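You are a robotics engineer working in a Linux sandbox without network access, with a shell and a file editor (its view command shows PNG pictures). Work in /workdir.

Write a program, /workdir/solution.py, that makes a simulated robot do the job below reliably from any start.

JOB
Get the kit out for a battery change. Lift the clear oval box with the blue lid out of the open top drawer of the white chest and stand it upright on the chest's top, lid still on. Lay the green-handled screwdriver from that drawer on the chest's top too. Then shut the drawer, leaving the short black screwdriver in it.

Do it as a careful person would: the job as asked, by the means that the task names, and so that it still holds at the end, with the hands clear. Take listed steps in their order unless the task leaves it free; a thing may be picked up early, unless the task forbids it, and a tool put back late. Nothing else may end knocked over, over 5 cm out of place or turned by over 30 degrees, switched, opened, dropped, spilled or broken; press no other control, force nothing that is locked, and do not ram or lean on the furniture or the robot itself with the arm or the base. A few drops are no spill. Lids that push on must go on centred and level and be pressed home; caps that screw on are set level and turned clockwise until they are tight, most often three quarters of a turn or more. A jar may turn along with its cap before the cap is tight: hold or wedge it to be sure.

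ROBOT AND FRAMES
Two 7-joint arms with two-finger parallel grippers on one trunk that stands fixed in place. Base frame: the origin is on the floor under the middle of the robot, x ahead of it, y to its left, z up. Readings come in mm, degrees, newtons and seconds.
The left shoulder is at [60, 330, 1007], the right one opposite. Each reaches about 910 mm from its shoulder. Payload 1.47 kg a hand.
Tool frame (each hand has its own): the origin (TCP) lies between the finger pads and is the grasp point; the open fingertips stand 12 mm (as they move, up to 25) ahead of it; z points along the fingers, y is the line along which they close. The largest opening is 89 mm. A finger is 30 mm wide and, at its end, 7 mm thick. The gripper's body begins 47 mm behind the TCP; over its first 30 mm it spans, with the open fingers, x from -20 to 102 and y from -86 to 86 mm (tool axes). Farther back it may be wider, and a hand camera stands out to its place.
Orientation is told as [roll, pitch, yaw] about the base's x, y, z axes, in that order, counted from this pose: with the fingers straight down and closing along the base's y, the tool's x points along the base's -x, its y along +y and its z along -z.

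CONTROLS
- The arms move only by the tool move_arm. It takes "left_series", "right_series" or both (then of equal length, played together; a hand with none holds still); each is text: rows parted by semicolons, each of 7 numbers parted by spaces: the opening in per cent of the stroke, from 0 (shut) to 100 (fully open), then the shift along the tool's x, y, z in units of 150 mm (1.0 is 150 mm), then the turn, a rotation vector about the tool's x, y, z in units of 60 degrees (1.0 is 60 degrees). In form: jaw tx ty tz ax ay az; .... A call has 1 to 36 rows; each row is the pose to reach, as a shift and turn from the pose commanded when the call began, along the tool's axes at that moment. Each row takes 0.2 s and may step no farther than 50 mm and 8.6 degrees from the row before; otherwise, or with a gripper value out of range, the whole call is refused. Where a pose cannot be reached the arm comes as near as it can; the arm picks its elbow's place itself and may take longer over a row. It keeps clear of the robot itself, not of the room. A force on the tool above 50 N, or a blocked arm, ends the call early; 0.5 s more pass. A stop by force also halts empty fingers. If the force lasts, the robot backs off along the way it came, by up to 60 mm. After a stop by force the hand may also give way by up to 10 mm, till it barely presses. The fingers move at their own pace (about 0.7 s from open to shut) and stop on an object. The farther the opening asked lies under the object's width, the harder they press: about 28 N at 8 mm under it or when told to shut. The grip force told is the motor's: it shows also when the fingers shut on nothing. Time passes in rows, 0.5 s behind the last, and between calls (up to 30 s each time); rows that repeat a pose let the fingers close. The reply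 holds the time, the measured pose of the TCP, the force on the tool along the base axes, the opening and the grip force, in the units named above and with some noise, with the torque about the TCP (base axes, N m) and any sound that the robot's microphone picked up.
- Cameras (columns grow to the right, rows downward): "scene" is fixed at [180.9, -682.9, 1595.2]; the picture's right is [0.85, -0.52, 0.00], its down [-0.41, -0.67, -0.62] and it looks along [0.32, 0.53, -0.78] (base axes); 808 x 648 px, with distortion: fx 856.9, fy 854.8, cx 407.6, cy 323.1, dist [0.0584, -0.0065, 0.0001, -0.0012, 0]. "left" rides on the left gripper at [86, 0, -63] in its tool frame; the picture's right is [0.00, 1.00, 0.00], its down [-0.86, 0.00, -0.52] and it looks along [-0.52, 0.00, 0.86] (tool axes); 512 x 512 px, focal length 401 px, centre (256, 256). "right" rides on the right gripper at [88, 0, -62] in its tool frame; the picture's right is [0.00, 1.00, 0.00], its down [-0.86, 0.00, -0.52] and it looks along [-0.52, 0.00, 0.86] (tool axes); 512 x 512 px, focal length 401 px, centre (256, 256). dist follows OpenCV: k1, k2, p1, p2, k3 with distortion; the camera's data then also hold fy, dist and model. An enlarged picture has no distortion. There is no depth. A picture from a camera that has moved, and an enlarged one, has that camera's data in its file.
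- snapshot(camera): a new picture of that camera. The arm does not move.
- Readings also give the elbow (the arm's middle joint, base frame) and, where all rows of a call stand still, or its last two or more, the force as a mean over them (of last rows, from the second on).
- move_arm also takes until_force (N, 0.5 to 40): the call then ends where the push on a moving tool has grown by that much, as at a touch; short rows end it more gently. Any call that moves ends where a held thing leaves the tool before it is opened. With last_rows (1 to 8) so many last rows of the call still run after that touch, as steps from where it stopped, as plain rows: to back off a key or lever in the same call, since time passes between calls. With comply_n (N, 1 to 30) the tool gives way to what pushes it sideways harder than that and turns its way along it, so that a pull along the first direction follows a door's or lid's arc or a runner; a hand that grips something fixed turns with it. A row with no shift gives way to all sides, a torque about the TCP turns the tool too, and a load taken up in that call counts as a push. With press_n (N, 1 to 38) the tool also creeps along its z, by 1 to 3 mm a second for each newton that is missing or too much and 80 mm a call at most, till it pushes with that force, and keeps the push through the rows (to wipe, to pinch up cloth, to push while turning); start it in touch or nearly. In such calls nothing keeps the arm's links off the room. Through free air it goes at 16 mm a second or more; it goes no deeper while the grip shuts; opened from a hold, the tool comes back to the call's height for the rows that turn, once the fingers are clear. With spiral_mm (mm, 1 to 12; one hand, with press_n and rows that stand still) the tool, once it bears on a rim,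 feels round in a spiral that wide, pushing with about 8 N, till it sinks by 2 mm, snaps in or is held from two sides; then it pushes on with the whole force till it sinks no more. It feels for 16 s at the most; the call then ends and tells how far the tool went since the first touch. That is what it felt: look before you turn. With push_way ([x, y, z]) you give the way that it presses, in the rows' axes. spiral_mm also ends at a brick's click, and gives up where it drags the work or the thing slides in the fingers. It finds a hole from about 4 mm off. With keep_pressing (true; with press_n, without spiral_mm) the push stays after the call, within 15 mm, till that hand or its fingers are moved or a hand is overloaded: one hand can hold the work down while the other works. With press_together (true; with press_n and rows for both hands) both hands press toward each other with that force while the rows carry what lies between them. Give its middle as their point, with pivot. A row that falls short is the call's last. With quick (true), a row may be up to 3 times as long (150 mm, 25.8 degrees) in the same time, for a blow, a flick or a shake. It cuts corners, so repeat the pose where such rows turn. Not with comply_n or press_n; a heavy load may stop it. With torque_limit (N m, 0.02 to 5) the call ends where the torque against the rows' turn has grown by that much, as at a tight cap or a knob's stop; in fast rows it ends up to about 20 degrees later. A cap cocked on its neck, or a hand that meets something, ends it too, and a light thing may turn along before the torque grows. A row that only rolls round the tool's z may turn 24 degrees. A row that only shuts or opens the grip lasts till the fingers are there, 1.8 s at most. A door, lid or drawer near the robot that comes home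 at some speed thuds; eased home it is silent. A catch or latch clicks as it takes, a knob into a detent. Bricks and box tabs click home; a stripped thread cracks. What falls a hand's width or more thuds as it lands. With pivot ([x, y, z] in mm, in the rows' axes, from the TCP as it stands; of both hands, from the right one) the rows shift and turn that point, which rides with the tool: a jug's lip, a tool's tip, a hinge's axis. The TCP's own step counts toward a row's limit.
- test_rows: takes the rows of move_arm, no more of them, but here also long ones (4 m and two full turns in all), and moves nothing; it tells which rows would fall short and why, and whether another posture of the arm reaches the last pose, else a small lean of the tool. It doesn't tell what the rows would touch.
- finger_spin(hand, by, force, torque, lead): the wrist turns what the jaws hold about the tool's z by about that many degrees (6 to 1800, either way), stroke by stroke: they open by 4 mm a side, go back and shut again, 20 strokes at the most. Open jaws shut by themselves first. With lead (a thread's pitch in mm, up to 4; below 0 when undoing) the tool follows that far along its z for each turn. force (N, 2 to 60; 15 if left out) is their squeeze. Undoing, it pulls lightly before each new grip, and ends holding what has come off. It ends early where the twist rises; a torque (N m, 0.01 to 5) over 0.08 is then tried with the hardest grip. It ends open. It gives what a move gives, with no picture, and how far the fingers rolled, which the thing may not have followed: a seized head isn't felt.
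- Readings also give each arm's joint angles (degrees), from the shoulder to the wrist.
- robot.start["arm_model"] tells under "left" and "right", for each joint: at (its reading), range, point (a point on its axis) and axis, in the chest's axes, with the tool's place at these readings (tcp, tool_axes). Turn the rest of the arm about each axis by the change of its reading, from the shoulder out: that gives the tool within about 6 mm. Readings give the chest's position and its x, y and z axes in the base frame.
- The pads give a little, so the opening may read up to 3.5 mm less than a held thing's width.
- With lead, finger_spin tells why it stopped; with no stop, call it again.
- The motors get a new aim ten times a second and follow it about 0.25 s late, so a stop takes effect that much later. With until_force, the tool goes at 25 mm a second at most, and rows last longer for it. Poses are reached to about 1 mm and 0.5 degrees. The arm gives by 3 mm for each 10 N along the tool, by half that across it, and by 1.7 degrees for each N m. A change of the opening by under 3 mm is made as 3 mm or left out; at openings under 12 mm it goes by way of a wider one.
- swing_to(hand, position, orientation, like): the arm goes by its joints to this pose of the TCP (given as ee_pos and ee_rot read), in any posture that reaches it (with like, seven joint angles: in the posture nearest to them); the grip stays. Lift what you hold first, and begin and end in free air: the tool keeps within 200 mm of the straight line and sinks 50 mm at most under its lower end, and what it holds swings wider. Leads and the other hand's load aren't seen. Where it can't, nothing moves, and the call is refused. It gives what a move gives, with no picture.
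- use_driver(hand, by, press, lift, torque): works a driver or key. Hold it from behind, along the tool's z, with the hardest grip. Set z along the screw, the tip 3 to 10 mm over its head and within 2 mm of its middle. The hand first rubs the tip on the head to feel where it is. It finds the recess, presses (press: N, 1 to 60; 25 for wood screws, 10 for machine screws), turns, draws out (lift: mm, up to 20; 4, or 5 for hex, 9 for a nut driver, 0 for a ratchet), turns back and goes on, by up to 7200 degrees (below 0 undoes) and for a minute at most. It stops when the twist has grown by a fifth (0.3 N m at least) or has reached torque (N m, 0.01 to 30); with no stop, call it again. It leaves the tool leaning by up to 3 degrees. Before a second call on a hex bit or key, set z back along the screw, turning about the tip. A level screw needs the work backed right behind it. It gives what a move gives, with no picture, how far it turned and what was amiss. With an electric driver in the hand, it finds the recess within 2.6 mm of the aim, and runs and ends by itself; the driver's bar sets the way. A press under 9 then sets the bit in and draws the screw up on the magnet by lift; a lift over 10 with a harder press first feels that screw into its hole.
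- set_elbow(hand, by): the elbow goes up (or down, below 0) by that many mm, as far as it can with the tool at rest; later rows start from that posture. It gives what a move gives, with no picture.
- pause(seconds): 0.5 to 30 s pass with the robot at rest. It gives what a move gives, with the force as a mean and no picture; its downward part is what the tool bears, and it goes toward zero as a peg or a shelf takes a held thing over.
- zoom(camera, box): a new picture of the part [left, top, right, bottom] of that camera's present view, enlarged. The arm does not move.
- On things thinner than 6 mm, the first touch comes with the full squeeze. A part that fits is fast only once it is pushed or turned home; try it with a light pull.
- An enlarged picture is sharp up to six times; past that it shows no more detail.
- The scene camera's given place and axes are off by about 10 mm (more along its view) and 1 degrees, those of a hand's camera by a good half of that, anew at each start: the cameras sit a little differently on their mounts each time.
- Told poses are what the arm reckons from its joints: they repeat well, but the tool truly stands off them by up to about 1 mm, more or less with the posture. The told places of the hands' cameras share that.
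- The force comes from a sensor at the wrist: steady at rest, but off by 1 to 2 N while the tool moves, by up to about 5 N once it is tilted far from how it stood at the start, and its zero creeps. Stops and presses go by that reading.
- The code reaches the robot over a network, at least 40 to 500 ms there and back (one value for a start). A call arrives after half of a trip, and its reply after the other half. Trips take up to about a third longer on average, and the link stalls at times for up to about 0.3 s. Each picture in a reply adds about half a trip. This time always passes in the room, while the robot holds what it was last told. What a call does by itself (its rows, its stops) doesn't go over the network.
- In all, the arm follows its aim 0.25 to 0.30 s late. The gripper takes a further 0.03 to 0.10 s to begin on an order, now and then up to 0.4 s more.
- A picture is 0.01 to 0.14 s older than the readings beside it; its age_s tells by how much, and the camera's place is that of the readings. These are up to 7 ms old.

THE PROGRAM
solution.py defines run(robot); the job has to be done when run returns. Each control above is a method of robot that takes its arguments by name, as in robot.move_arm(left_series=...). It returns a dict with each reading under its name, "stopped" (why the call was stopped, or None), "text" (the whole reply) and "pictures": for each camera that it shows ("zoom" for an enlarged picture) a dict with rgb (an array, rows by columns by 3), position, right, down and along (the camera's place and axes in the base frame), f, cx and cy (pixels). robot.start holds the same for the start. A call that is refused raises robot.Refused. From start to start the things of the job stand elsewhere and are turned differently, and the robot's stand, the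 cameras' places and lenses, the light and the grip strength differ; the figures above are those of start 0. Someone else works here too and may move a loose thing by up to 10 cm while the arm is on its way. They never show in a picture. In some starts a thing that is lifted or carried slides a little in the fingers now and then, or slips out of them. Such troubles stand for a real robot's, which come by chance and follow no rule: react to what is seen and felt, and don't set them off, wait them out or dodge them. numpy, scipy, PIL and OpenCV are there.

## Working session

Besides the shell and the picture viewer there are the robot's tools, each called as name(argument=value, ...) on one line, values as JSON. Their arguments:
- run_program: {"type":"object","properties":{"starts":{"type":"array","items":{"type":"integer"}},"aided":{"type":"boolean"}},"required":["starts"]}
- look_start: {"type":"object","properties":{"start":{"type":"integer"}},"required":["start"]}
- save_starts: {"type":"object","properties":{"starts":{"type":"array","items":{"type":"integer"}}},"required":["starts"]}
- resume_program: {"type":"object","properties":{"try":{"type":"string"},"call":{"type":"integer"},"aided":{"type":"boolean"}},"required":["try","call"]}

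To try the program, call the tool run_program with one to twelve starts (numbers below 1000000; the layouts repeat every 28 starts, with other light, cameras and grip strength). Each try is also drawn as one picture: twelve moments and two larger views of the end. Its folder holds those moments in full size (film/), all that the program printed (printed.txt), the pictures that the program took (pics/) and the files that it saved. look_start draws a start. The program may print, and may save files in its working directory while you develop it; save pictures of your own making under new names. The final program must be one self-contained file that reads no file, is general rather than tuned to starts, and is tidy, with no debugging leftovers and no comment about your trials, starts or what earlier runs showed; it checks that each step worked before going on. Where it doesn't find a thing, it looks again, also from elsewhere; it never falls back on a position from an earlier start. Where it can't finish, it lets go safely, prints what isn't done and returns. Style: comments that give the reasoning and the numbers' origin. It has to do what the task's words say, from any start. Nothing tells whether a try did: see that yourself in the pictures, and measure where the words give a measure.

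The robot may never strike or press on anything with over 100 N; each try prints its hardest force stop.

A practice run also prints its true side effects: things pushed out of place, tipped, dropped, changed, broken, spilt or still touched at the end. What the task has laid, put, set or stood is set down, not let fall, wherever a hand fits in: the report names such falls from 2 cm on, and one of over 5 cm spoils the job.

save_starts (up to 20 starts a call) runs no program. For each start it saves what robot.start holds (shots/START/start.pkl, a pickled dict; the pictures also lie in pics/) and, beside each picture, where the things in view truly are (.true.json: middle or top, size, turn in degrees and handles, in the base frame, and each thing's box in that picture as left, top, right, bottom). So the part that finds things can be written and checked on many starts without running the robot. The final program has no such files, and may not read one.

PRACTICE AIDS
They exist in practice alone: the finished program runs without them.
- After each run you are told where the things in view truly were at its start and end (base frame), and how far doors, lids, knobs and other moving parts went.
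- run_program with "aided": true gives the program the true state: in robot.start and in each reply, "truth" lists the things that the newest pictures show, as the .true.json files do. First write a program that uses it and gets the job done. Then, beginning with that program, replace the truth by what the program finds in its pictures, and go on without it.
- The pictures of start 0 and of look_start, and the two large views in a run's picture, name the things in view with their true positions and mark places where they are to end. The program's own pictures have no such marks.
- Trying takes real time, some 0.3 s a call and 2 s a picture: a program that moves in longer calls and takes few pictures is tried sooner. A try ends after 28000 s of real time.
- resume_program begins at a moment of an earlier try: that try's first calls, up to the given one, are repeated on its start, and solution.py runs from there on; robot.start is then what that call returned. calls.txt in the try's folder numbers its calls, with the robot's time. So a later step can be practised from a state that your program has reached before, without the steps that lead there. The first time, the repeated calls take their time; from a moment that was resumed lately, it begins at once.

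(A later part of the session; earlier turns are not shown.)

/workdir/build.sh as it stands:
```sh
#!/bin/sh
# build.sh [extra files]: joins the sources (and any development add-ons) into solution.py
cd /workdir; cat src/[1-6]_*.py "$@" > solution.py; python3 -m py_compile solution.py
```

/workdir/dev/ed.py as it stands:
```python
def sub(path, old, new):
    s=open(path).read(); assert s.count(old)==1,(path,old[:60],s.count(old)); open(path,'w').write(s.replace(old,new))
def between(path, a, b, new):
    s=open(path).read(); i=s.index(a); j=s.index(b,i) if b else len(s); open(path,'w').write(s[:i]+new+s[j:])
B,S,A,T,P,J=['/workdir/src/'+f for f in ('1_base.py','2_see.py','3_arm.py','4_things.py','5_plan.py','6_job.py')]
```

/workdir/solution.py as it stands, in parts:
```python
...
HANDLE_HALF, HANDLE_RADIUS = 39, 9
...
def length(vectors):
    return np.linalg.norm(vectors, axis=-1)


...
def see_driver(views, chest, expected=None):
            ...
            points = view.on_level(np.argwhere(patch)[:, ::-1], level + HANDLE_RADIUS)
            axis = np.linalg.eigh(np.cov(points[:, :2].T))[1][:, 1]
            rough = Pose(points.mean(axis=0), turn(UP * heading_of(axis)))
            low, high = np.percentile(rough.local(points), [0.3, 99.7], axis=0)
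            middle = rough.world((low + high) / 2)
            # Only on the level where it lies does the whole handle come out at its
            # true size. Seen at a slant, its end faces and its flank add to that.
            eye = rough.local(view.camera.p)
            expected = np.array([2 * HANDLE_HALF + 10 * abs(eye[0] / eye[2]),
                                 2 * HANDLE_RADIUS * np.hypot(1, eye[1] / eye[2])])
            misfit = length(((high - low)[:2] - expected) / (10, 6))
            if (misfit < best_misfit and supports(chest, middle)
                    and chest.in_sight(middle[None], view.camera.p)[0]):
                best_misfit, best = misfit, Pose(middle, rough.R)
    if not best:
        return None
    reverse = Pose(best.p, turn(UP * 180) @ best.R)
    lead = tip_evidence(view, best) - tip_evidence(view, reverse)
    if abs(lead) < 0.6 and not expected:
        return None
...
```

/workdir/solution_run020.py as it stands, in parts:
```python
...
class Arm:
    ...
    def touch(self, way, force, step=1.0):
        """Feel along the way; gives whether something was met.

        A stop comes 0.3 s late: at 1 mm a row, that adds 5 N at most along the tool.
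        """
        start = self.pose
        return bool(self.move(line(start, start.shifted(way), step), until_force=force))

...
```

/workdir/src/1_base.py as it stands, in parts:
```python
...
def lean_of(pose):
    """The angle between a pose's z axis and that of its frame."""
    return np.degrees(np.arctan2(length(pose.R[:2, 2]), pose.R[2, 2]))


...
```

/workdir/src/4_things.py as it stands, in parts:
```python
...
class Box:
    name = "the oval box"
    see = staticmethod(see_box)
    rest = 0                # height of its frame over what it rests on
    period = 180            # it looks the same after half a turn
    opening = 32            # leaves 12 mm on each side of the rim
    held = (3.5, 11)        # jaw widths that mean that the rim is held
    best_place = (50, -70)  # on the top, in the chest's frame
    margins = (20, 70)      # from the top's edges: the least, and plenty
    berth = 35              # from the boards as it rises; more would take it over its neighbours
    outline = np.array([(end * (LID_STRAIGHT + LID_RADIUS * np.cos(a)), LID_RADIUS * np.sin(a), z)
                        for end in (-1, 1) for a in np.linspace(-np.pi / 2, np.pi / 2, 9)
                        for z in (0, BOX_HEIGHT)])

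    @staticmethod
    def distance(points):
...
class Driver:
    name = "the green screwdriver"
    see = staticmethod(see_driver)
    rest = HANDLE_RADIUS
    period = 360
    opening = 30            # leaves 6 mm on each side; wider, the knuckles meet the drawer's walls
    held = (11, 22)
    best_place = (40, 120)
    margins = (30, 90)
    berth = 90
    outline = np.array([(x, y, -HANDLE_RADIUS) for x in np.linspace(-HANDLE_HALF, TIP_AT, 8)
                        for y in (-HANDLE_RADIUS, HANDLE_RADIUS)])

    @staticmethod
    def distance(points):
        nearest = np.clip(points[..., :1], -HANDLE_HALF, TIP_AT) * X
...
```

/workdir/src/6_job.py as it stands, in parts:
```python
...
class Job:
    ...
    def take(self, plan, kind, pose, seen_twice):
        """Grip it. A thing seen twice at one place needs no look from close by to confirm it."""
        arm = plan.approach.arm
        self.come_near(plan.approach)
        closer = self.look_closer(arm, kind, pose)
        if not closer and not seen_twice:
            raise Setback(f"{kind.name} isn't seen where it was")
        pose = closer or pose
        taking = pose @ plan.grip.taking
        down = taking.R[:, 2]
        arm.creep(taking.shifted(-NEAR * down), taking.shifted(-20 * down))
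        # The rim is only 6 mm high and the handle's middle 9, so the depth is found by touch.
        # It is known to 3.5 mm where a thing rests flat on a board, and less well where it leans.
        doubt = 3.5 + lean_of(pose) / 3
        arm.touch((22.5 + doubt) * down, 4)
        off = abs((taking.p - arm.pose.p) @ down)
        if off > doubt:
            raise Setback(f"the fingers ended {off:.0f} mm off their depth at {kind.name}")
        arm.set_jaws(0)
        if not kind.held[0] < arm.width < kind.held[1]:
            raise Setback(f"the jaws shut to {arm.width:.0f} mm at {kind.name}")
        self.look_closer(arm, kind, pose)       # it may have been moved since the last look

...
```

```bash
cd /workdir && python3 - <<'EOF'
import sys; sys.path.insert(0,'dev')
from ed import *
sub(S,'''            expected = np.array([2 * HANDLE_HALF + 10 * abs(eye[0] / eye[2]),
                                 2 * HANDLE_RADIUS * np.hypot(1, eye[1] / eye[2])])
            misfit = length(((high - low)[:2] - expected) / (10, 6))
''','''            size = np.array([2 * HANDLE_HALF + 10 * abs(eye[0] / eye[2]),
                             2 * HANDLE_RADIUS * np.hypot(1, eye[1] / eye[2])])
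            misfit = length(((high - low)[:2] - size) / (10, 6))
''')
EOF
./build.sh; python3 - <<'EOF'
# arguments that are assigned again inside their function
import ast
t=ast.parse(open('/workdir/solution.py').read())
for f in ast.walk(t):
    if isinstance(f,ast.FunctionDef):
        a={x.arg for x in f.args.args}; s={n.id for n in ast.walk(f) if isinstance(n,ast.Name) and isinstance(n.ctx,ast.Store)}
        if a&s: print(f.name,a&s)
EOF
for s in 1 5 14 17 22 23 26 3; do echo == $s; awk '/FAULT/{p=1} p' runs/024_start$s/log.txt | awk '/set_down/{exit} 1' | grep -E ">>|take/touch|take/set_jaws|look_closer/look|carry" | cut -c1-200 | sed 's/\[ *[-0-9]* *[-0-9]* *[-0-9]* *[-0-9]* *[-0-9]* *[-0-9]* *[-0-9]*\] / /'; done
```

```text
blobs {'mask'}
in_sight {'points'}
solve {'joints'}
follow {'joints'}
take {'pose'}
== 1
28 t 80.3 _carry/creep/go right [460.7, 56.5, 573.2] [-0.1, 0.2, 63.1] F [0.1, -0.3, -1.0] w 7.5 26.9   
29 t 82.1 transfer/_carry/set_jaws right [460.6, 56.4, 572.9] [-0.1, 0.3, 63.1] F [0.2, -0.1, 0.0] w 31.5 0.0   
  >> locate ('the oval box', '[492.8  37.9 434.4] 64.4') (5.0s)
  >> plan_transfer ('right', 2, 0, 49, array([  0. ,  46.5, 120.6]), array([ 0.,  0., -1.]), '[ 53. -60. 603.] -75.0') (0.4s)
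39 transfer/take/g/look_closer/look right [('cross', [435.0, -2.0, 434.0], 137.0, 0), ('blue ', [500.0, 47.0, 531.0], -116.0, 7)]
  >> look_closer [493.3  37.8 434.4] 64.7 (0.7s)
41 t 110.1 transfer/take/touch right [458.1, 69.7, 556.1] [0.6, 6.4, 64.9] F [-0.1, -0.3, 1.6] w 32.0 0.0  stopped in row 24 (right hand): TOUCH 
42 t 111.9 transfer/take/set_jaws right [458.6, 69.0, 556.2] [0.8, 6.5, 64.9] F [-0.3, 0.0, 0.4] w 8.5 27.2   
43 transfer/take/g/look_closer/look right [('cross', [435.0, -2.0, 434.0], 137.0, 1), ('blue ', [501.0, 48.0, 531.0], -115.0, 7)]
  >> look_closer [494.1  38.4 434.4] 64.8 (0.9s)
44 t 114.5 carry/creep/go right [457.3, 69.0, 582.0] [0.8, 6.0, 64.4] F [0.2, -0.6, -1.4] w 8.5 27.0   
45 t 121.5 _carry/carry/go right [689.3, -69.3, 757.2] [-4.1, 0.1, 60.0] F [0.2, -0.2, -1.2] w 8.5 26.6   
== 5
27 t 74.7 _carry/creep/go left [539.0, 49.3, 571.5] [0.0, 0.0, -35.6] F [0.1, -0.2, -1.5] w 7.6 27.5   
28 t 76.5 transfer/_carry/set_jaws left [538.6, 49.6, 571.9] [0.0, 0.0, -35.7] F [0.4, 0.4, -0.3] w 31.5 0.0   
  >> locate ('the oval box', '[567.2  81.8 435.3] 144.0') (5.3s)
  >> plan_transfer ('left', 16, 0, 33, array([  0. ,  46.5, 120.6]), array([ 0.,  0., -1.]), '[ 53. -60. 603.] -75.0') (0.1s)
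38 transfer/take/g/look_closer/look left [('cross', [527.0, 88.0, 434.0], 147.0, 0), ('blue ', [585.0, 111.0, 530.0], -36.0, 20)]
  >> look_closer [560.3  87.  435.3] 141.7 (0.8s)
40 t 107.0 transfer/take/touch left [558.0, 85.0, 568.0] [19.2, 0.8, 141.9] F [0.2, 0.1, 0.9] w 31.5 0.0  stopped in row 21 (left hand): TOUCH 
41 t 108.8 transfer/take/set_jaws left [557.3, 85.9, 567.9] [19.2, 1.0, 141.9] F [0.4, 0.1, 0.1] w 7.6 28.1   
42 transfer/take/g/look_closer/look left [('cross', [527.0, 88.0, 434.0], 147.0, 0), ('blue ', [586.0, 110.0, 530.0], -38.0, 16)]
  >> look_closer None (0.9s)
43 t 113.9 carry/creep/go left [516.3, 126.1, 591.9] [19.8, 0.5, 143.8] F [0.1, -0.3, -1.9] w 7.6 28.0   
44 t 120.2 _carry/carry/go left [692.5, -0.5, 755.9] [-4.1, -0.2, 60.5] F [0.1, 0.3, -1.2] w 7.6 28.2   
== 14
28 t 78.7 _carry/creep/go right [428.6, 32.0, 570.9] [-0.1, 0.0, -36.1] F [0.2, -0.1, -1.0] w 7.6 27.6   
29 t 80.1 transfer/_carry/set_jaws right [428.5, 31.9, 570.8] [-0.1, 0.0, -36.1] F [0.0, -0.1, 0.1] w 31.6 0.0   
  >> locate ('the oval box', '[446.6  56.5 440.5] -32.0') (6.9s)
  >> plan_transfer ('right', 5, 0, 28, array([  0. , -46.5, 120.6]), array([ 0.,  0., -1.]), '[ 23. -80. 603.] -165.0') (0.3s)
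39 transfer/take/g/look_closer/look right [('cross', [498.0, 50.0, 434.0], -25.0, 0), ('blue ', [430.0, 27.0, 530.0], -31.0, 22)]
  >> look_closer [445.7  55.7 440.5] -30.5 (0.6s)
41 t 113.5 transfer/take/touch right [401.8, -18.9, 534.2] [21.0, 0.0, -30.7] F [0.1, -0.4, 0.3] w 32.1 0.5  stopped in row 26 (right hand): TOUCH 
42 t 115.1 transfer/take/set_jaws right [402.0, -18.4, 535.7] [21.2, 0.0, -30.7] F [-0.7, -0.8, 2.7] w 7.6 27.8   
43 transfer/take/g/look_closer/look right [('cross', [499.0, 51.0, 434.0], -25.0, 0), ('blue ', [430.0, 27.0, 530.0], -31.0, 24)]
  >> look_closer [445.6  55.6 440.5] -29.5 (0.5s)
44 t 117.4 carry/creep/go right [393.8, -11.4, 562.9] [21.2, 0.0, -31.8] F [0.0, -0.5, -1.4] w 7.6 27.6   
45 t 125.0 _carry/carry/go right [707.4, -108.2, 754.2] [4.3, 0.3, -30.4] F [-0.1, -0.1, -1.2] w 7.6 28.0   
== 17
28 t 84.4 _carry/creep/go right [478.1, -6.0, 572.0] [0.1, 0.1, -17.9] F [-0.3, 0.3, -1.3] w 7.6 28.2   
29 t 85.9 transfer/_carry/set_jaws right [478.3, -6.5, 571.9] [0.0, 0.0, -17.9] F [-0.1, 0.2, -0.2] w 31.5 0.0   
  >> locate ('the oval box', '[497.8  32.9 435.3] 159.8') (7.1s)
  >> plan_transfer ('right', 6, 0, 26, array([  0. ,  46.5, 120.6]), array([ 0.,  0., -1.]), '[ 23. -60. 603.] 30.0') (0.4s)
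39 transfer/take/g/look_closer/look right [('cross', [489.0, -22.0, 434.0], -59.0, 0), ('blue ', [511.0, 43.0, 532.0], 160.0, 10)]
  >> look_closer [496.7  31.2 435.3] 159.4 (0.5s)
41 t 115.3 transfer/take/touch right [499.3, -0.3, 561.8] [7.2, -5.6, 159.4] F [-0.2, -0.1, 1.5] w 32.5 0.1  stopped in row 23 (right hand): TOUCH 
42 t 117.0 transfer/take/set_jaws right [498.8, -0.7, 562.1] [7.1, -5.7, 159.4] F [0.2, 0.8, 0.7] w 8.4 28.2   
43 transfer/take/g/look_closer/look right [('cross', [488.0, -23.0, 434.0], -59.0, 0), ('blue ', [511.0, 41.0, 532.0], 159.0, 10)]
  >> look_closer [497.1  29.7 435.3] 159.1 (0.7s)
44 t 119.3 carry/creep/go right [497.6, 2.6, 588.1] [8.1, -5.5, 159.8] F [-0.1, 0.1, -1.5] w 8.4 27.8   
45 t 126.4 _carry/carry/go right [744.7, -161.5, 754.2] [-3.7, 0.0, 165.2] F [-0.4, 0.4, -1.6] w 8.4 28.4   
== 22
27 t 75.0 _carry/creep/go left [571.7, 47.0, 571.6] [0.1, -0.2, -167.5] F [-0.9, 1.5, 0.3] w 7.1 27.5  stopped in row 34 (left hand): TOUCH 
  >> locate ('the oval box', '[523.1 210.7 425. ] 12.2') (11.5s)
  >> plan_transfer ('left', 8, np.int64(0), 14, array([  0. ,  46.5, 120.6]), array([ 0.,  0., -1.]), '[ 53. -60. 603.] -90.0') (0.1s)
44 transfer/take/g/look_closer/look left [('cross', [596.0, 102.0, 434.0], 58.0, 0), ('blue ', [523.0, 211.0, 521.0], 12.0, 0)]
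  >> look_closer [521.7 211.8 425. ] 12.9 (0.4s)
46 t 121.8 transfer/take/touch left [511.9, 256.9, 546.1] [-0.2, -0.2, -167.1] F [-0.3, 0.5, 1.0] w 32.5 0.1  stopped in row 24 (left hand): TOUCH 
47 t 123.4 transfer/take/set_jaws left [512.2, 256.5, 547.5] [-0.1, -0.1, -167.2] F [-0.5, 0.2, 3.5] w 7.8 27.5   
48 transfer/take/g/look_closer/look left [('cross', [596.0, 102.0, 434.0], 58.0, 0), ('blue ', [523.0, 211.0, 522.0], 13.0, 1)]
  >> look_closer None (0.8s)
49 t 126.6 carry/creep/go left [524.0, 229.0, 571.9] [0.0, 0.1, -167.6] F [-0.1, 0.6, -0.9] w 7.8 27.8   
50 t 133.7 _carry/carry/go left [698.0, 10.9, 755.0] [4.0, -0.1, -135.4] F [-0.4, 0.3, -1.6] w 7.8 28.2   
== 23
28 t 80.7 _carry/creep/go right [418.8, -23.9, 571.9] [0.1, 0.0, 144.0] F [0.0, -0.2, -1.4] w 7.6 24.4   
29 t 82.4 transfer/_carry/set_jaws right [418.9, -23.8, 571.9] [0.1, 0.0, 144.0] F [-0.2, -0.3, 0.0] w 31.5 0.1   
  >> locate ('the oval box', '[440.1  16.7 434.6] 141.0') (6.7s)
  >> plan_transfer ('right', 6, 0, 35, array([  0. ,  46.5, 120.6]), array([ 0.,  0., -1.]), '[ 23. -80. 603.] 15.0') (0.3s)
41 transfer/take/g/look_closer/look right [('cross', [416.0, 37.0, 434.0], 93.0, 1), ('blue ', [465.0, 25.0, 533.0], -40.0, 18)]
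  >> look_closer [438.5  16.5 434.6] 139.5 (0.5s)
43 t 110.1 transfer/take/touch right [442.8, -8.0, 564.6] [13.8, -7.8, 139.5] F [-0.3, -0.4, 2.4] w 32.0 0.1  stopped in row 21 (right hand): TOUCH 
44 t 111.8 transfer/take/set_jaws right [442.6, -7.5, 564.3] [13.8, -7.7, 139.5] F [0.9, -0.6, 1.0] w 7.6 25.0   
45 transfer/take/g/look_closer/look right [('cross', [415.0, 37.0, 434.0], 94.0, 0), ('blue ', [464.0, 27.0, 533.0], -40.0, 10)]
  >> look_closer None (0.9s)
46 t 114.9 carry/creep/go right [454.6, -19.4, 588.6] [13.8, -8.1, 141.2] F [0.2, 0.1, -1.2] w 7.6 25.2   
47 t 122.0 _carry/carry/go right [708.2, -177.5, 757.1] [-4.1, 0.3, 149.5] F [0.1, -0.1, -1.7] w 7.6 24.9   
== 26
27 t 75.2 _carry/creep/go left [464.1, 151.2, 571.3] [0.1, 0.1, 50.3] F [0.5, 0.2, -1.1] w 7.5 26.6   
28 t 77.0 transfer/_carry/set_jaws left [463.4, 150.1, 571.5] [0.1, 0.2, 50.2] F [0.7, 0.4, 0.2] w 31.6 0.0   
  >> locate ('the oval box', '[501.6 119.9 425. ] 50.6') (7.1s)
  >> plan_transfer ('left', 3, 0, 41, array([  0. ,  46.5, 120.6]), array([ 0.,  0., -1.]), '[ 53. -60. 603.] -75.0') (0.3s)
38 transfer/take/g/look_closer/look left [('cross', [413.0, 79.0, 433.0], -5.0, 4), ('blue ', [503.0, 122.0, 526.0], 51.0, 4)]
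  >> look_closer [502.3 122.5 425. ] 51.3 (0.7s)
40 t 109.1 transfer/take/touch left [466.0, 151.7, 552.5] [0.2, -0.3, 51.2] F [-0.4, 0.4, 2.6] w 32.5 0.1  stopped in row 18 (left hand): TOUCH 
  >> locate ('the oval box', '[502.  119.5 425. ] 50.7') (7.5s)
  >> plan_transfer ('right', 15, np.int64(0), 20, array([  0. , -46.5, 120.6]), array([ 0.,  0., -1.]), '[ 53.   0. 603.] -105.0') (0.2s)
51 transfer/take/g/look_closer/look right [('cross', [413.0, 79.0, 433.0], -5.0, 4), ('blue ', [503.0, 122.0, 526.0], 51.0, 4)]
  >> look_closer None (0.5s)
53 t 143.6 transfer/take/touch right [538.8, 90.4, 548.8] [0.1, 0.2, -129.1] F [-0.1, -0.2, 1.3] w 32.5 0.1  stopped in row 23 (right hand): TOUCH 
54 t 145.3 transfer/take/set_jaws right [537.9, 89.9, 548.4] [0.1, 0.1, -129.1] F [-0.3, 0.0, 0.3] w 8.1 26.7   
55 transfer/take/g/look_closer/look right [('cross', [413.0, 79.0, 433.0], -5.0, 4), ('blue ', [504.0, 123.0, 527.0], 51.0, 5)]
  >> look_closer [504.3 119.5 425. ] 51.1 (1.0s)
56 t 147.7 carry/creep/go right [537.5, 90.6, 573.5] [0.2, 0.2, -129.1] F [-0.1, 0.1, -1.4] w 7.5 27.3   
57 t 154.6 _carry/carry/go right [716.1, -109.5, 754.6] [-4.0, -0.1, -150.0] F [0.1, 0.3, -1.4] w 7.5 26.6   
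== 3
27 t 82.1 _carry/creep/go left [523.2, 47.8, 571.6] [0.1, 0.0, 144.3] F [-0.1, 0.3, -1.7] w 7.6 27.9   
28 t 83.8 transfer/_carry/set_jaws left [523.5, 47.9, 571.9] [0.1, 0.1, 144.4] F [0.3, 0.3, -0.2] w 31.5 0.1   
  >> locate ('the oval box', '[551.5  81.4 433.1] -30.6') (7.1s)
  >> plan_transfer ('right', 14, 0, 56, array([  0. , -46.5, 120.6]), array([ 0.,  0., -1.]), '[ 23.  -0. 603.] -165.0') (0.3s)
39 transfer/take/g/look_closer/look right [('cross', [538.0, 62.0, 433.0], 116.0, 3), ('blue ', [566.0, 94.0, 531.0], -31.0, 16)]
  >> look_closer [549.8  83.4 433.1] -31.4 (0.9s)
41 t 118.0 transfer/take/touch right [545.1, 60.0, 566.2] [10.3, -3.1, 148.5] F [0.1, 0.4, 0.9] w 31.9 0.1  stopped in row 18 (right hand): TOUCH 
42 t 119.9 transfer/take/set_jaws right [545.5, 59.7, 567.4] [10.1, -3.1, 148.4] F [0.9, 0.8, 2.4] w 8.8 27.9   
43 transfer/take/g/look_closer/look right [('cross', [537.0, 62.0, 433.0], 115.0, 3), ('blue ', [567.0, 94.0, 530.0], -31.0, 16)]
  >> look_closer [550.9  83.9 433.1] -31.5 (1.2s)
44 t 124.0 carry/creep/go right [569.0, 34.0, 586.8] [10.5, -3.2, 149.5] F [0.7, 0.3, -1.6] w 8.8 27.8   
45 t 131.5 _carry/carry/go right [757.2, -197.6, 753.8] [-4.0, -0.2, 149.8] F [0.6, 0.3, -1.7] w 8.8 28.0   
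```

```bash
cd /workdir && python3 - <<'EOF'
import sys; sys.path.insert(0,'dev')
from ed import *
sub(J,'''        # It is known to 3.5 mm where a thing rests flat on a board, and less well where it leans.
        doubt = 3.5 + lean_of(pose) / 3
        arm.touch((22.5 + doubt) * down, 4)
''','''        arm.touch((22.5 + kind.depth_doubt) * down, 4)
''')
sub(J,'if off > doubt:','if off > kind.depth_doubt:')
sub(T,'''    best_place = (50, -70)''','''    depth_doubt = 9         # of the rim's height: a screwdriver's shaft may lie unseen under it
    best_place = (50, -70)''')
sub(T,'''    best_place = (40, 120)''','''    depth_doubt = 3.5       # any higher, and the pads would barely pass the handle's middle
    best_place = (40, 120)''')
EOF
./build.sh dev/wrap.py
```

```text
(no output)
```

run_program(starts=[44,45,46,47,48,49,50,51,52,53,54,55])

```text
start 44: the program ran to its end; ended at 281 s after 104 calls; force stops 0; side effects: none; picture: runs/025_start44/film.png
truly, at the start (base frame, mm): oval box middle [619.0, 98.0, 474.0], turned -36.0 degrees; drawer chest top top [765.0, -211.0, 603.0], turned -135.0 degrees; cross-head screwdriver middle [592.0, -31.0, 434.0], turned 122.0 degrees; top drawer middle [522.0, 33.0, 464.0], slid to 300.0 (shut 0.0, open 300.0); drawer lock middle [572.0, 252.0, 561.0], turned to -0.0 degrees (shut 0.0, open 90.0); blue box lid middle [619.0, 98.0, 521.0], turned -36.0 degrees; zinc-carbon battery middle [598.0, 118.0, 435.0], turned -38.0 degrees; zinc-carbon battery middle [585.0, 103.0, 435.0], turned -33.0 degrees
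truly, at the end (base frame, mm): oval box middle [781.0, -156.0, 652.0], turned -30.0 degrees; drawer chest top top [765.0, -211.0, 603.0], turned -135.0 degrees; cross-head screwdriver middle [664.0, -305.0, 612.0], turned 135.0 degrees; top drawer middle [734.0, -179.0, 464.0], slid to -0.0 (shut 0.0, open 300.0)
truly, parts that move: top drawer slides from 0 (shut) to 300 (open) mm: 300 at the start, -0 to 300 on the way, -0 at the end; drawer lock turns from 0 (shut) to 90 (open) degrees: -0 at the start, -0 to -0 on the way, -0 at the end; locking bar slides from 0 (shut) to 4 (open) mm: -0 at the start, -0 to -0 on the way, -0 at the end; middle drawer slides from 0 (shut) to 300 (open) mm: 0 at the start, 0 to 0 on the way, 0 at the end; bottom drawer slides from 0 (shut) to 300 (open) mm: 0 at the start, 0 to 0 on the way, 0 at the end
28 77.7 carry/creep/go stopped in row 10 (right hand): the held thing left the tool; the commanded pose is now the measured one 
Setback: the right hand didn't arrive: stopped in row 10 (right hand): the held thing left the tool; the commanded pose is now the measured one.
86 238.0 attempt/push/touch stopped in row 20 (left hand): the force on the tool changed by as much as was asked; the commanded pose now lies on the row's line, as far along as the tool got {'heard': 'thud'}
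The box and the green screwdriver are on the chest's top, and the drawer is shut.

start 45: the program ran to its end; ended at 191 s after 76 calls; force stops 0; side effects: none; picture: runs/025_start45/film.png
truly, at the start (base frame, mm): oval box middle [597.0, 60.0, 474.0], turned 162.0 degrees; drawer chest top top [729.0, -176.0, 603.0], turned -135.0 degrees; cross-head screwdriver middle [489.0, -22.0, 434.0], turned -58.0 degrees; top drawer middle [486.0, 68.0, 464.0], slid to 300.0 (shut 0.0, open 300.0); drawer lock middle [536.0, 288.0, 561.0], turned to -0.0 degrees (shut 0.0, open 90.0); blue box lid middle [597.0, 60.0, 521.0], turned 162.0 degrees; stubby flat screwdriver middle [495.0, -156.0, 434.0], turned -43.0 degrees
truly, at the end (base frame, mm): oval box middle [755.0, -108.0, 652.0], turned 165.0 degrees; drawer chest top top [729.0, -176.0, 603.0], turned -135.0 degrees; cross-head screwdriver middle [648.0, -262.0, 612.0], turned -45.0 degrees; top drawer middle [698.0, -144.0, 464.0], slid to -0.0 (shut 0.0, open 300.0)
truly, parts that move: top drawer slides from 0 (shut) to 300 (open) mm: 300 at the start, -0 to 300 on the way, -0 at the end; drawer lock turns from 0 (shut) to 90 (open) degrees: -0 at the start, -0 to -0 on the way, -0 at the end; locking bar slides from 0 (shut) to 4 (open) mm: -0 at the start, -0 to -0 on the way, -0 at the end; middle drawer slides from 0 (shut) to 300 (open) mm: 0 at the start, 0 to 0 on the way, 0 at the end
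69 178.4 attempt/push/touch stopped in row 20 (left hand): the force on the tool changed by as much as was asked; the commanded pose now lies on the row's line, as far along as the tool got {'heard': 'thud'}
The box and the green screwdriver are on the chest's top, and the drawer is shut.

start 46: the program ran to its end; ended at 199 s after 76 calls; force stops 0; side effects: none; picture: runs/025_start46/film.png
truly, at the start (base frame, mm): oval box middle [567.0, 133.0, 474.0], turned -78.0 degrees; drawer chest top top [694.0, -140.0, 603.0], turned -135.0 degrees; cross-head screwdriver middle [424.0, -9.0, 434.0], turned 103.0 degrees; top drawer middle [451.0, 104.0, 464.0], slid to 300.0 (shut 0.0, open 300.0); drawer lock middle [501.0, 323.0, 561.0], turned to -0.0 degrees (shut 0.0, open 90.0); blue box lid middle [567.0, 133.0, 521.0], turned -78.0 degrees; stubby flat screwdriver middle [444.0, -136.0, 434.0], turned -43.0 degrees; zinc-carbon battery middle [545.0, 159.0, 435.0], turned -75.0 degrees; zinc-carbon battery middle [565.0, 161.0, 435.0], turned -80.0 degrees
truly, at the end (base frame, mm): oval box middle [739.0, -63.0, 652.0], turned -75.0 degrees; drawer chest top top [694.0, -140.0, 603.0], turned -135.0 degrees; cross-head screwdriver middle [616.0, -193.0, 612.0], turned 105.0 degrees; top drawer middle [663.0, -108.0, 464.0], slid to -0.0 (shut 0.0, open 300.0)
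truly, parts that move: top drawer slides from 0 (shut) to 300 (open) mm: 300 at the start, -0 to 300 on the way, -0 at the end; drawer lock turns from 0 (shut) to 90 (open) degrees: -0 at the start, -0 to -0 on the way, -0 at the end; locking bar slides from 0 (shut) to 4 (open) mm: -0 at the start, -0 to -0 on the way, -0 at the end; middle drawer slides from 0 (shut) to 300 (open) mm: 0 at the start, 0 to 0 on the way, 0 at the end; bottom drawer slides from 0 (shut) to 300 (open) mm: 0 at the start, 0 to 0 on the way, 0 at the end
69 187.0 attempt/push/touch stopped in row 22 (left hand): the force on the tool changed by as much as was asked; the commanded pose now lies on the row's line, as far along as the tool got {'heard': 'thud'}
The box and the green screwdriver are on the chest's top, and the drawer is shut.

start 47: the program ran to its end; ended at 242 s after 76 calls; force stops 0; side effects: none; picture: runs/025_start47/film.png
truly, at the start (base frame, mm): oval box middle [577.0, 147.0, 474.0], turned -45.0 degrees; drawer chest top top [694.0, -140.0, 603.0], turned -135.0 degrees; cross-head screwdriver middle [357.0, 83.0, 434.0], turned -167.0 degrees; top drawer middle [451.0, 104.0, 464.0], slid to 300.0 (shut 0.0, open 300.0); drawer lock middle [501.0, 323.0, 561.0], turned to -0.0 degrees (shut 0.0, open 90.0); blue box lid middle [577.0, 147.0, 521.0], turned -45.0 degrees
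truly, at the end (base frame, mm): oval box middle [748.0, -68.0, 652.0], turned -45.0 degrees; drawer chest top top [694.0, -140.0, 603.0], turned -135.0 degrees; cross-head screwdriver middle [627.0, -188.0, 612.0], turned 165.0 degrees; top drawer middle [663.0, -108.0, 464.0], slid to -0.0 (shut 0.0, open 300.0)
truly, parts that move: top drawer slides from 0 (shut) to 300 (open) mm: 300 at the start, -0 to 300 on the way, -0 at the end; drawer lock turns from 0 (shut) to 90 (open) degrees: -0 at the start, -0 to -0 on the way, -0 at the end; locking bar slides from 0 (shut) to 4 (open) mm: -0 at the start, -0 to -0 on the way, -0 at the end; middle drawer slides from 0 (shut) to 300 (open) mm: 0 at the start, 0 to 0 on the way, 0 at the end
69 225.4 attempt/push/touch stopped in row 21 (left hand): the force on the tool changed by as much as was asked; the commanded pose now lies on the row's line, as far along as the tool got {'heard': 'thud'}
The box and the green screwdriver are on the chest's top, and the drawer is shut.

start 48: the program ran to its end; ended at 187 s after 76 calls; force stops 0; side effects: none; picture: runs/025_start48/film.png
truly, at the start (base frame, mm): oval box middle [601.0, 156.0, 474.0], turned -51.0 degrees; drawer chest top top [765.0, -140.0, 603.0], turned -135.0 degrees; cross-head screwdriver middle [586.0, 32.0, 434.0], turned -42.0 degrees; top drawer middle [522.0, 104.0, 464.0], slid to 300.0 (shut 0.0, open 300.0); drawer lock middle [571.0, 323.0, 561.0], turned to -0.0 degrees (shut 0.0, open 90.0); stubby flat screwdriver middle [565.0, -86.0, 434.0], turned -43.0 degrees
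truly, at the end (base frame, mm): oval box middle [777.0, -92.0, 652.0], turned -60.0 degrees; drawer chest top top [765.0, -140.0, 603.0], turned -135.0 degrees; cross-head screwdriver middle [681.0, -232.0, 612.0], turned -45.0 degrees; top drawer middle [734.0, -108.0, 464.0], slid to -0.0 (shut 0.0, open 300.0)
truly, parts that move: top drawer slides from 0 (shut) to 300 (open) mm: 300 at the start, -0 to 300 on the way, -0 at the end; drawer lock turns from 0 (shut) to 90 (open) degrees: -0 at the start, -0 to -0 on the way, -0 at the end; locking bar slides from 0 (shut) to 4 (open) mm: -0 at the start, -0 to -0 on the way, -0 at the end; middle drawer slides from 0 (shut) to 300 (open) mm: 0 at the start, 0 to 0 on the way, 0 at the end; bottom drawer slides from 0 (shut) to 300 (open) mm: 0 at the start, 0 to 0 on the way, 0 at the end
69 175.0 attempt/push/touch stopped in row 22 (left hand): the force on the tool changed by as much as was asked; the commanded pose now lies on the row's line, as far along as the tool got {'heard': 'thud'}
The box and the green screwdriver are on the chest's top, and the drawer is shut.

start 49: the program ran to its end; ended at 211 s after 79 calls; force stops 0; side effects: none; picture: runs/025_start49/film.png
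truly, at the start (base frame, mm): oval box middle [657.0, 117.0, 474.0], turned 174.0 degrees; drawer chest top top [765.0, -140.0, 603.0], turned -135.0 degrees; cross-head screwdriver middle [547.0, 48.0, 434.0], turned 141.0 degrees; top drawer middle [522.0, 104.0, 464.0], slid to 300.0 (shut 0.0, open 300.0); drawer lock middle [571.0, 323.0, 561.0], turned to -0.0 degrees (shut 0.0, open 90.0); blue box lid middle [657.0, 117.0, 521.0], turned 174.0 degrees; stubby flat screwdriver middle [570.0, -81.0, 434.0], turned -43.0 degrees; zinc-carbon battery middle [621.0, 109.0, 435.0], turned -178.0 degrees; zinc-carbon battery middle [684.0, 110.0, 435.0], turned 172.0 degrees
truly, at the end (base frame, mm): oval box middle [671.0, -132.0, 652.0], turned -135.0 degrees; drawer chest top top [765.0, -140.0, 603.0], turned -135.0 degrees; cross-head screwdriver middle [764.0, -239.0, 612.0], turned 30.0 degrees; top drawer middle [734.0, -108.0, 464.0], slid to -0.0 (shut 0.0, open 300.0); blue box lid middle [671.0, -132.0, 699.0], turned -135.0 degrees; zinc-carbon battery middle [624.0, -141.0, 613.0], turned -127.0 degrees
truly, parts that move: top drawer slides from 0 (shut) to 300 (open) mm: 300 at the start, -0 to 300 on the way, -0 at the end; drawer lock turns from 0 (shut) to 90 (open) degrees: -0 at the start, -0 to -0 on the way, -0 at the end; locking bar slides from 0 (shut) to 4 (open) mm: -0 at the start, -0 to -0 on the way, -0 at the end; middle drawer slides from 0 (shut) to 300 (open) mm: 0 at the start, 0 to 0 on the way, 0 at the end
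70 195.1 attempt/push/touch stopped in row 20 (left hand): the force on the tool changed by as much as was asked; the commanded pose now lies on the row's line, as far along as the tool got {'heard': 'thud'}
The box and the green screwdriver are on the chest's top, and the drawer is shut.

start 50: the program ran to its end; ended at 208 s after 77 calls; force stops 0; side effects: none; picture: runs/025_start50/film.png
truly, at the start (base frame, mm): oval box middle [520.0, 214.0, 474.0], turned 13.0 degrees; drawer chest top top [729.0, -105.0, 603.0], turned -135.0 degrees; cross-head screwdriver middle [596.0, 102.0, 434.0], turned 59.0 degrees; top drawer middle [486.0, 139.0, 464.0], slid to 300.0 (shut 0.0, open 300.0); drawer lock middle [536.0, 358.0, 561.0], turned to -0.0 degrees (shut 0.0, open 90.0)
truly, at the end (base frame, mm): oval box middle [735.0, -22.0, 652.0], turned -120.0 degrees; drawer chest top top [729.0, -105.0, 603.0], turned -135.0 degrees; cross-head screwdriver middle [620.0, -189.0, 612.0], turned 135.0 degrees; top drawer middle [698.0, -73.0, 464.0], slid to -0.0 (shut 0.0, open 300.0)
truly, parts that move: top drawer slides from 0 (shut) to 300 (open) mm: 300 at the start, -0 to 300 on the way, -0 at the end; drawer lock turns from 0 (shut) to 90 (open) degrees: -0 at the start, -0 to -0 on the way, -0 at the end; locking bar slides from 0 (shut) to 4 (open) mm: -0 at the start, -0 to -0 on the way, -0 at the end; middle drawer slides from 0 (shut) to 300 (open) mm: 0 at the start, 0 to 0 on the way, 0 at the end
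68 190.8 attempt/push/touch stopped in row 22 (left hand): the force on the tool changed by as much as was asked; the commanded pose now lies on the row's line, as far along as the tool got {'heard': 'thud'}
The box and the green screwdriver are on the chest's top, and the drawer is shut.

start 51: the program ran to its end; ended at 219 s after 76 calls; force stops 0; side effects: none; picture: runs/025_start51/film.png
truly, at the start (base frame, mm): oval box middle [556.0, 106.0, 474.0], turned -36.0 degrees; drawer chest top top [694.0, -211.0, 603.0], turned -135.0 degrees; cross-head screwdriver middle [417.0, 37.0, 434.0], turned 93.0 degrees; top drawer middle [451.0, 33.0, 464.0], slid to 300.0 (shut 0.0, open 300.0); drawer lock middle [501.0, 252.0, 561.0], turned to -0.0 degrees (shut 0.0, open 90.0); blue box lid middle [556.0, 106.0, 521.0], turned -36.0 degrees; stubby flat screwdriver middle [510.0, -141.0, 434.0], turned -43.0 degrees
truly, at the end (base frame, mm): oval box middle [732.0, -136.0, 652.0], turned -30.0 degrees; drawer chest top top [694.0, -211.0, 603.0], turned -135.0 degrees; cross-head screwdriver middle [616.0, -265.0, 612.0], turned 105.0 degrees; top drawer middle [663.0, -179.0, 464.0], slid to -0.0 (shut 0.0, open 300.0)
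truly, parts that move: top drawer slides from 0 (shut) to 300 (open) mm: 300 at the start, -0 to 300 on the way, -0 at the end; drawer lock turns from 0 (shut) to 90 (open) degrees: -0 at the start, -0 to -0 on the way, -0 at the end; locking bar slides from 0 (shut) to 4 (open) mm: -0 at the start, -0 to -0 on the way, -0 at the end
69 205.3 attempt/push/touch stopped in row 20 (left hand): the force on the tool changed by as much as was asked; the commanded pose now lies on the row's line, as far along as the tool got {'heard': 'thud'}
The box and the green screwdriver are on the chest's top, and the drawer is shut.

start 52: the program ran to its end; ended at 206 s after 76 calls; force stops 0; side effects: none; picture: runs/025_start52/film.png
truly, at the start (base frame, mm): oval box middle [603.0, 29.0, 474.0], turned -41.0 degrees; drawer chest top top [729.0, -246.0, 603.0], turned -135.0 degrees; cross-head screwdriver middle [446.0, -88.0, 434.0], turned 65.0 degrees; top drawer middle [486.0, -2.0, 464.0], slid to 300.0 (shut 0.0, open 300.0); drawer lock middle [536.0, 217.0, 561.0], turned to -0.0 degrees (shut 0.0, open 90.0); blue box lid middle [603.0, 29.0, 521.0], turned -41.0 degrees
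truly, at the end (base frame, mm): oval box middle [770.0, -168.0, 652.0], turned -30.0 degrees; drawer chest top top [729.0, -246.0, 603.0], turned -135.0 degrees; cross-head screwdriver middle [653.0, -306.0, 612.0], turned 105.0 degrees; top drawer middle [698.0, -214.0, 464.0], slid to -0.0 (shut 0.0, open 300.0)
truly, parts that move: top drawer slides from 0 (shut) to 300 (open) mm: 300 at the start, -0 to 300 on the way, -0 at the end; drawer lock turns from 0 (shut) to 90 (open) degrees: -0 at the start, -0 to -0 on the way, -0 at the end; locking bar slides from 0 (shut) to 4 (open) mm: -0 at the start, -0 to -0 on the way, -0 at the end; middle drawer slides from 0 (shut) to 300 (open) mm: 0 at the start, 0 to 0 on the way, 0 at the end
69 191.8 attempt/push/touch stopped in row 19 (left hand): the force on the tool changed by as much as was asked; the commanded pose now lies on the row's line, as far along as the tool got {'heard': 'thud'}
The box and the green screwdriver are on the chest's top, and the drawer is shut.

start 53: the program ran to its end; ended at 204 s after 74 calls; force stops 0; side effects: none; picture: runs/025_start53/film.png
truly, at the start (base frame, mm): oval box middle [481.0, 44.0, 474.0], turned 38.0 degrees; drawer chest top top [694.0, -211.0, 603.0], turned -135.0 degrees; cross-head screwdriver middle [355.0, -67.0, 434.0], turned 146.0 degrees; top drawer middle [451.0, 33.0, 464.0], slid to 300.0 (shut 0.0, open 300.0); drawer lock middle [501.0, 252.0, 561.0], turned to -0.0 degrees (shut 0.0, open 90.0); blue box lid middle [481.0, 44.0, 521.0], turned 38.0 degrees; stubby flat screwdriver middle [496.0, -154.0, 434.0], turned -43.0 degrees
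truly, at the end (base frame, mm): oval box middle [706.0, -133.0, 652.0], turned 45.0 degrees; drawer chest top top [694.0, -211.0, 603.0], turned -135.0 degrees; cross-head screwdriver middle [590.0, -295.0, 612.0], turned 134.0 degrees; top drawer middle [663.0, -179.0, 464.0], slid to -0.0 (shut 0.0, open 300.0)
truly, parts that move: top drawer slides from 0 (shut) to 300 (open) mm: 300 at the start, -0 to 300 on the way, -0 at the end; drawer lock turns from 0 (shut) to 90 (open) degrees: -0 at the start, -0 to -0 on the way, -0 at the end; locking bar slides from 0 (shut) to 4 (open) mm: -0 at the start, -0 to -0 on the way, -0 at the end; middle drawer slides from 0 (shut) to 300 (open) mm: 0 at the start, 0 to 0 on the way, 0 at the end
67 190.6 attempt/push/touch stopped in row 22 (left hand): the force on the tool changed by as much as was asked; the commanded pose now lies on the row's line, as far along as the tool got {'heard': 'thud'}
The box and the green screwdriver are on the chest's top, and the drawer is shut.

start 54: the program ran to its end; ended at 274 s after 113 calls; force stops 0; side effects: none; picture: runs/025_start54/film.png
truly, at the start (base frame, mm): oval box middle [556.0, 175.0, 474.0], turned 50.0 degrees; drawer chest top top [729.0, -105.0, 603.0], turned -135.0 degrees; cross-head screwdriver middle [412.0, 79.0, 434.0], turned -6.0 degrees; top drawer middle [486.0, 139.0, 464.0], slid to 300.0 (shut 0.0, open 300.0); drawer lock middle [536.0, 358.0, 561.0], turned to -0.0 degrees (shut 0.0, open 90.0); blue box lid middle [556.0, 175.0, 521.0], turned 50.0 degrees; zinc-carbon battery middle [535.0, 156.0, 435.0], turned 48.0 degrees; stubby flat screwdriver middle [538.0, -42.0, 434.0], turned -43.0 degrees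; zinc-carbon battery middle [550.0, 141.0, 435.0], turned 53.0 degrees; zinc-carbon battery middle [570.0, 209.0, 435.0], turned 58.0 degrees
truly, at the end (base frame, mm): oval box middle [732.0, -24.0, 652.0], turned 44.0 degrees; drawer chest top top [729.0, -105.0, 603.0], turned -135.0 degrees; cross-head screwdriver middle [634.0, -208.0, 612.0], turned -45.0 degrees; top drawer middle [698.0, -73.0, 464.0], slid to -0.0 (shut 0.0, open 300.0)
truly, parts that move: top drawer slides from 0 (shut) to 300 (open) mm: 300 at the start, -0 to 300 on the way, -0 at the end; drawer lock turns from 0 (shut) to 90 (open) degrees: -0 at the start, -0 to -0 on the way, -0 at the end; locking bar slides from 0 (shut) to 4 (open) mm: -0 at the start, -0 to -0 on the way, -0 at the end; middle drawer slides from 0 (shut) to 300 (open) mm: 0 at the start, 0 to 0 on the way, 0 at the end
28 73.8 transfer/carry/go stopped in row 4 (left hand): the held thing left the tool; the commanded pose is now the measured one 
Setback: the left hand didn't arrive: stopped in row 4 (left hand): the held thing left the tool; the commanded pose is now the measured one.
Setback: the oval box has moved.
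106 262.0 attempt/push/touch stopped in row 22 (left hand): the force on the tool changed by as much as was asked; the commanded pose now lies on the row's line, as far along as the tool got {'heard': 'thud'}
The box and the green screwdriver are on the chest's top, and the drawer is shut.

start 55: the program ran to its end; ended at 238 s after 79 calls; force stops 0; side effects: none; picture: runs/025_start55/film.png
truly, at the start (base frame, mm): oval box middle [620.0, 73.0, 474.0], turned -159.0 degrees; drawer chest top top [765.0, -140.0, 603.0], turned -135.0 degrees; cross-head screwdriver middle [459.0, 49.0, 434.0], turned -45.0 degrees; top drawer middle [522.0, 104.0, 464.0], slid to 300.0 (shut 0.0, open 300.0); drawer lock middle [571.0, 323.0, 561.0], turned to -0.0 degrees (shut 0.0, open 90.0); blue box lid middle [620.0, 73.0, 521.0], turned -159.0 degrees; stubby flat screwdriver middle [525.0, -125.0, 434.0], turned -43.0 degrees
truly, at the end (base frame, mm): oval box middle [673.0, -135.0, 652.0], turned -135.0 degrees; drawer chest top top [765.0, -140.0, 603.0], turned -135.0 degrees; cross-head screwdriver middle [765.0, -242.0, 612.0], turned 60.0 degrees; top drawer middle [734.0, -108.0, 464.0], slid to -0.0 (shut 0.0, open 300.0); blue box lid middle [673.0, -135.0, 699.0], turned -135.0 degrees; zinc-carbon battery middle [623.0, -143.0, 613.0], turned -127.0 degrees
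truly, parts that move: top drawer slides from 0 (shut) to 300 (open) mm: 300 at the start, -0 to 300 on the way, -0 at the end; drawer lock turns from 0 (shut) to 90 (open) degrees: -0 at the start, -0 to -0 on the way, -0 at the end; locking bar slides from 0 (shut) to 4 (open) mm: -0 at the start, -0 to -0 on the way, -0 at the end
70 219.1 attempt/push/touch stopped in row 21 (left hand): the force on the tool changed by as much as was asked; the commanded pose now lies on the row's line, as far along as the tool got {'heard': 'thud'}
The box and the green screwdriver are on the chest's top, and the drawer is shut.
```

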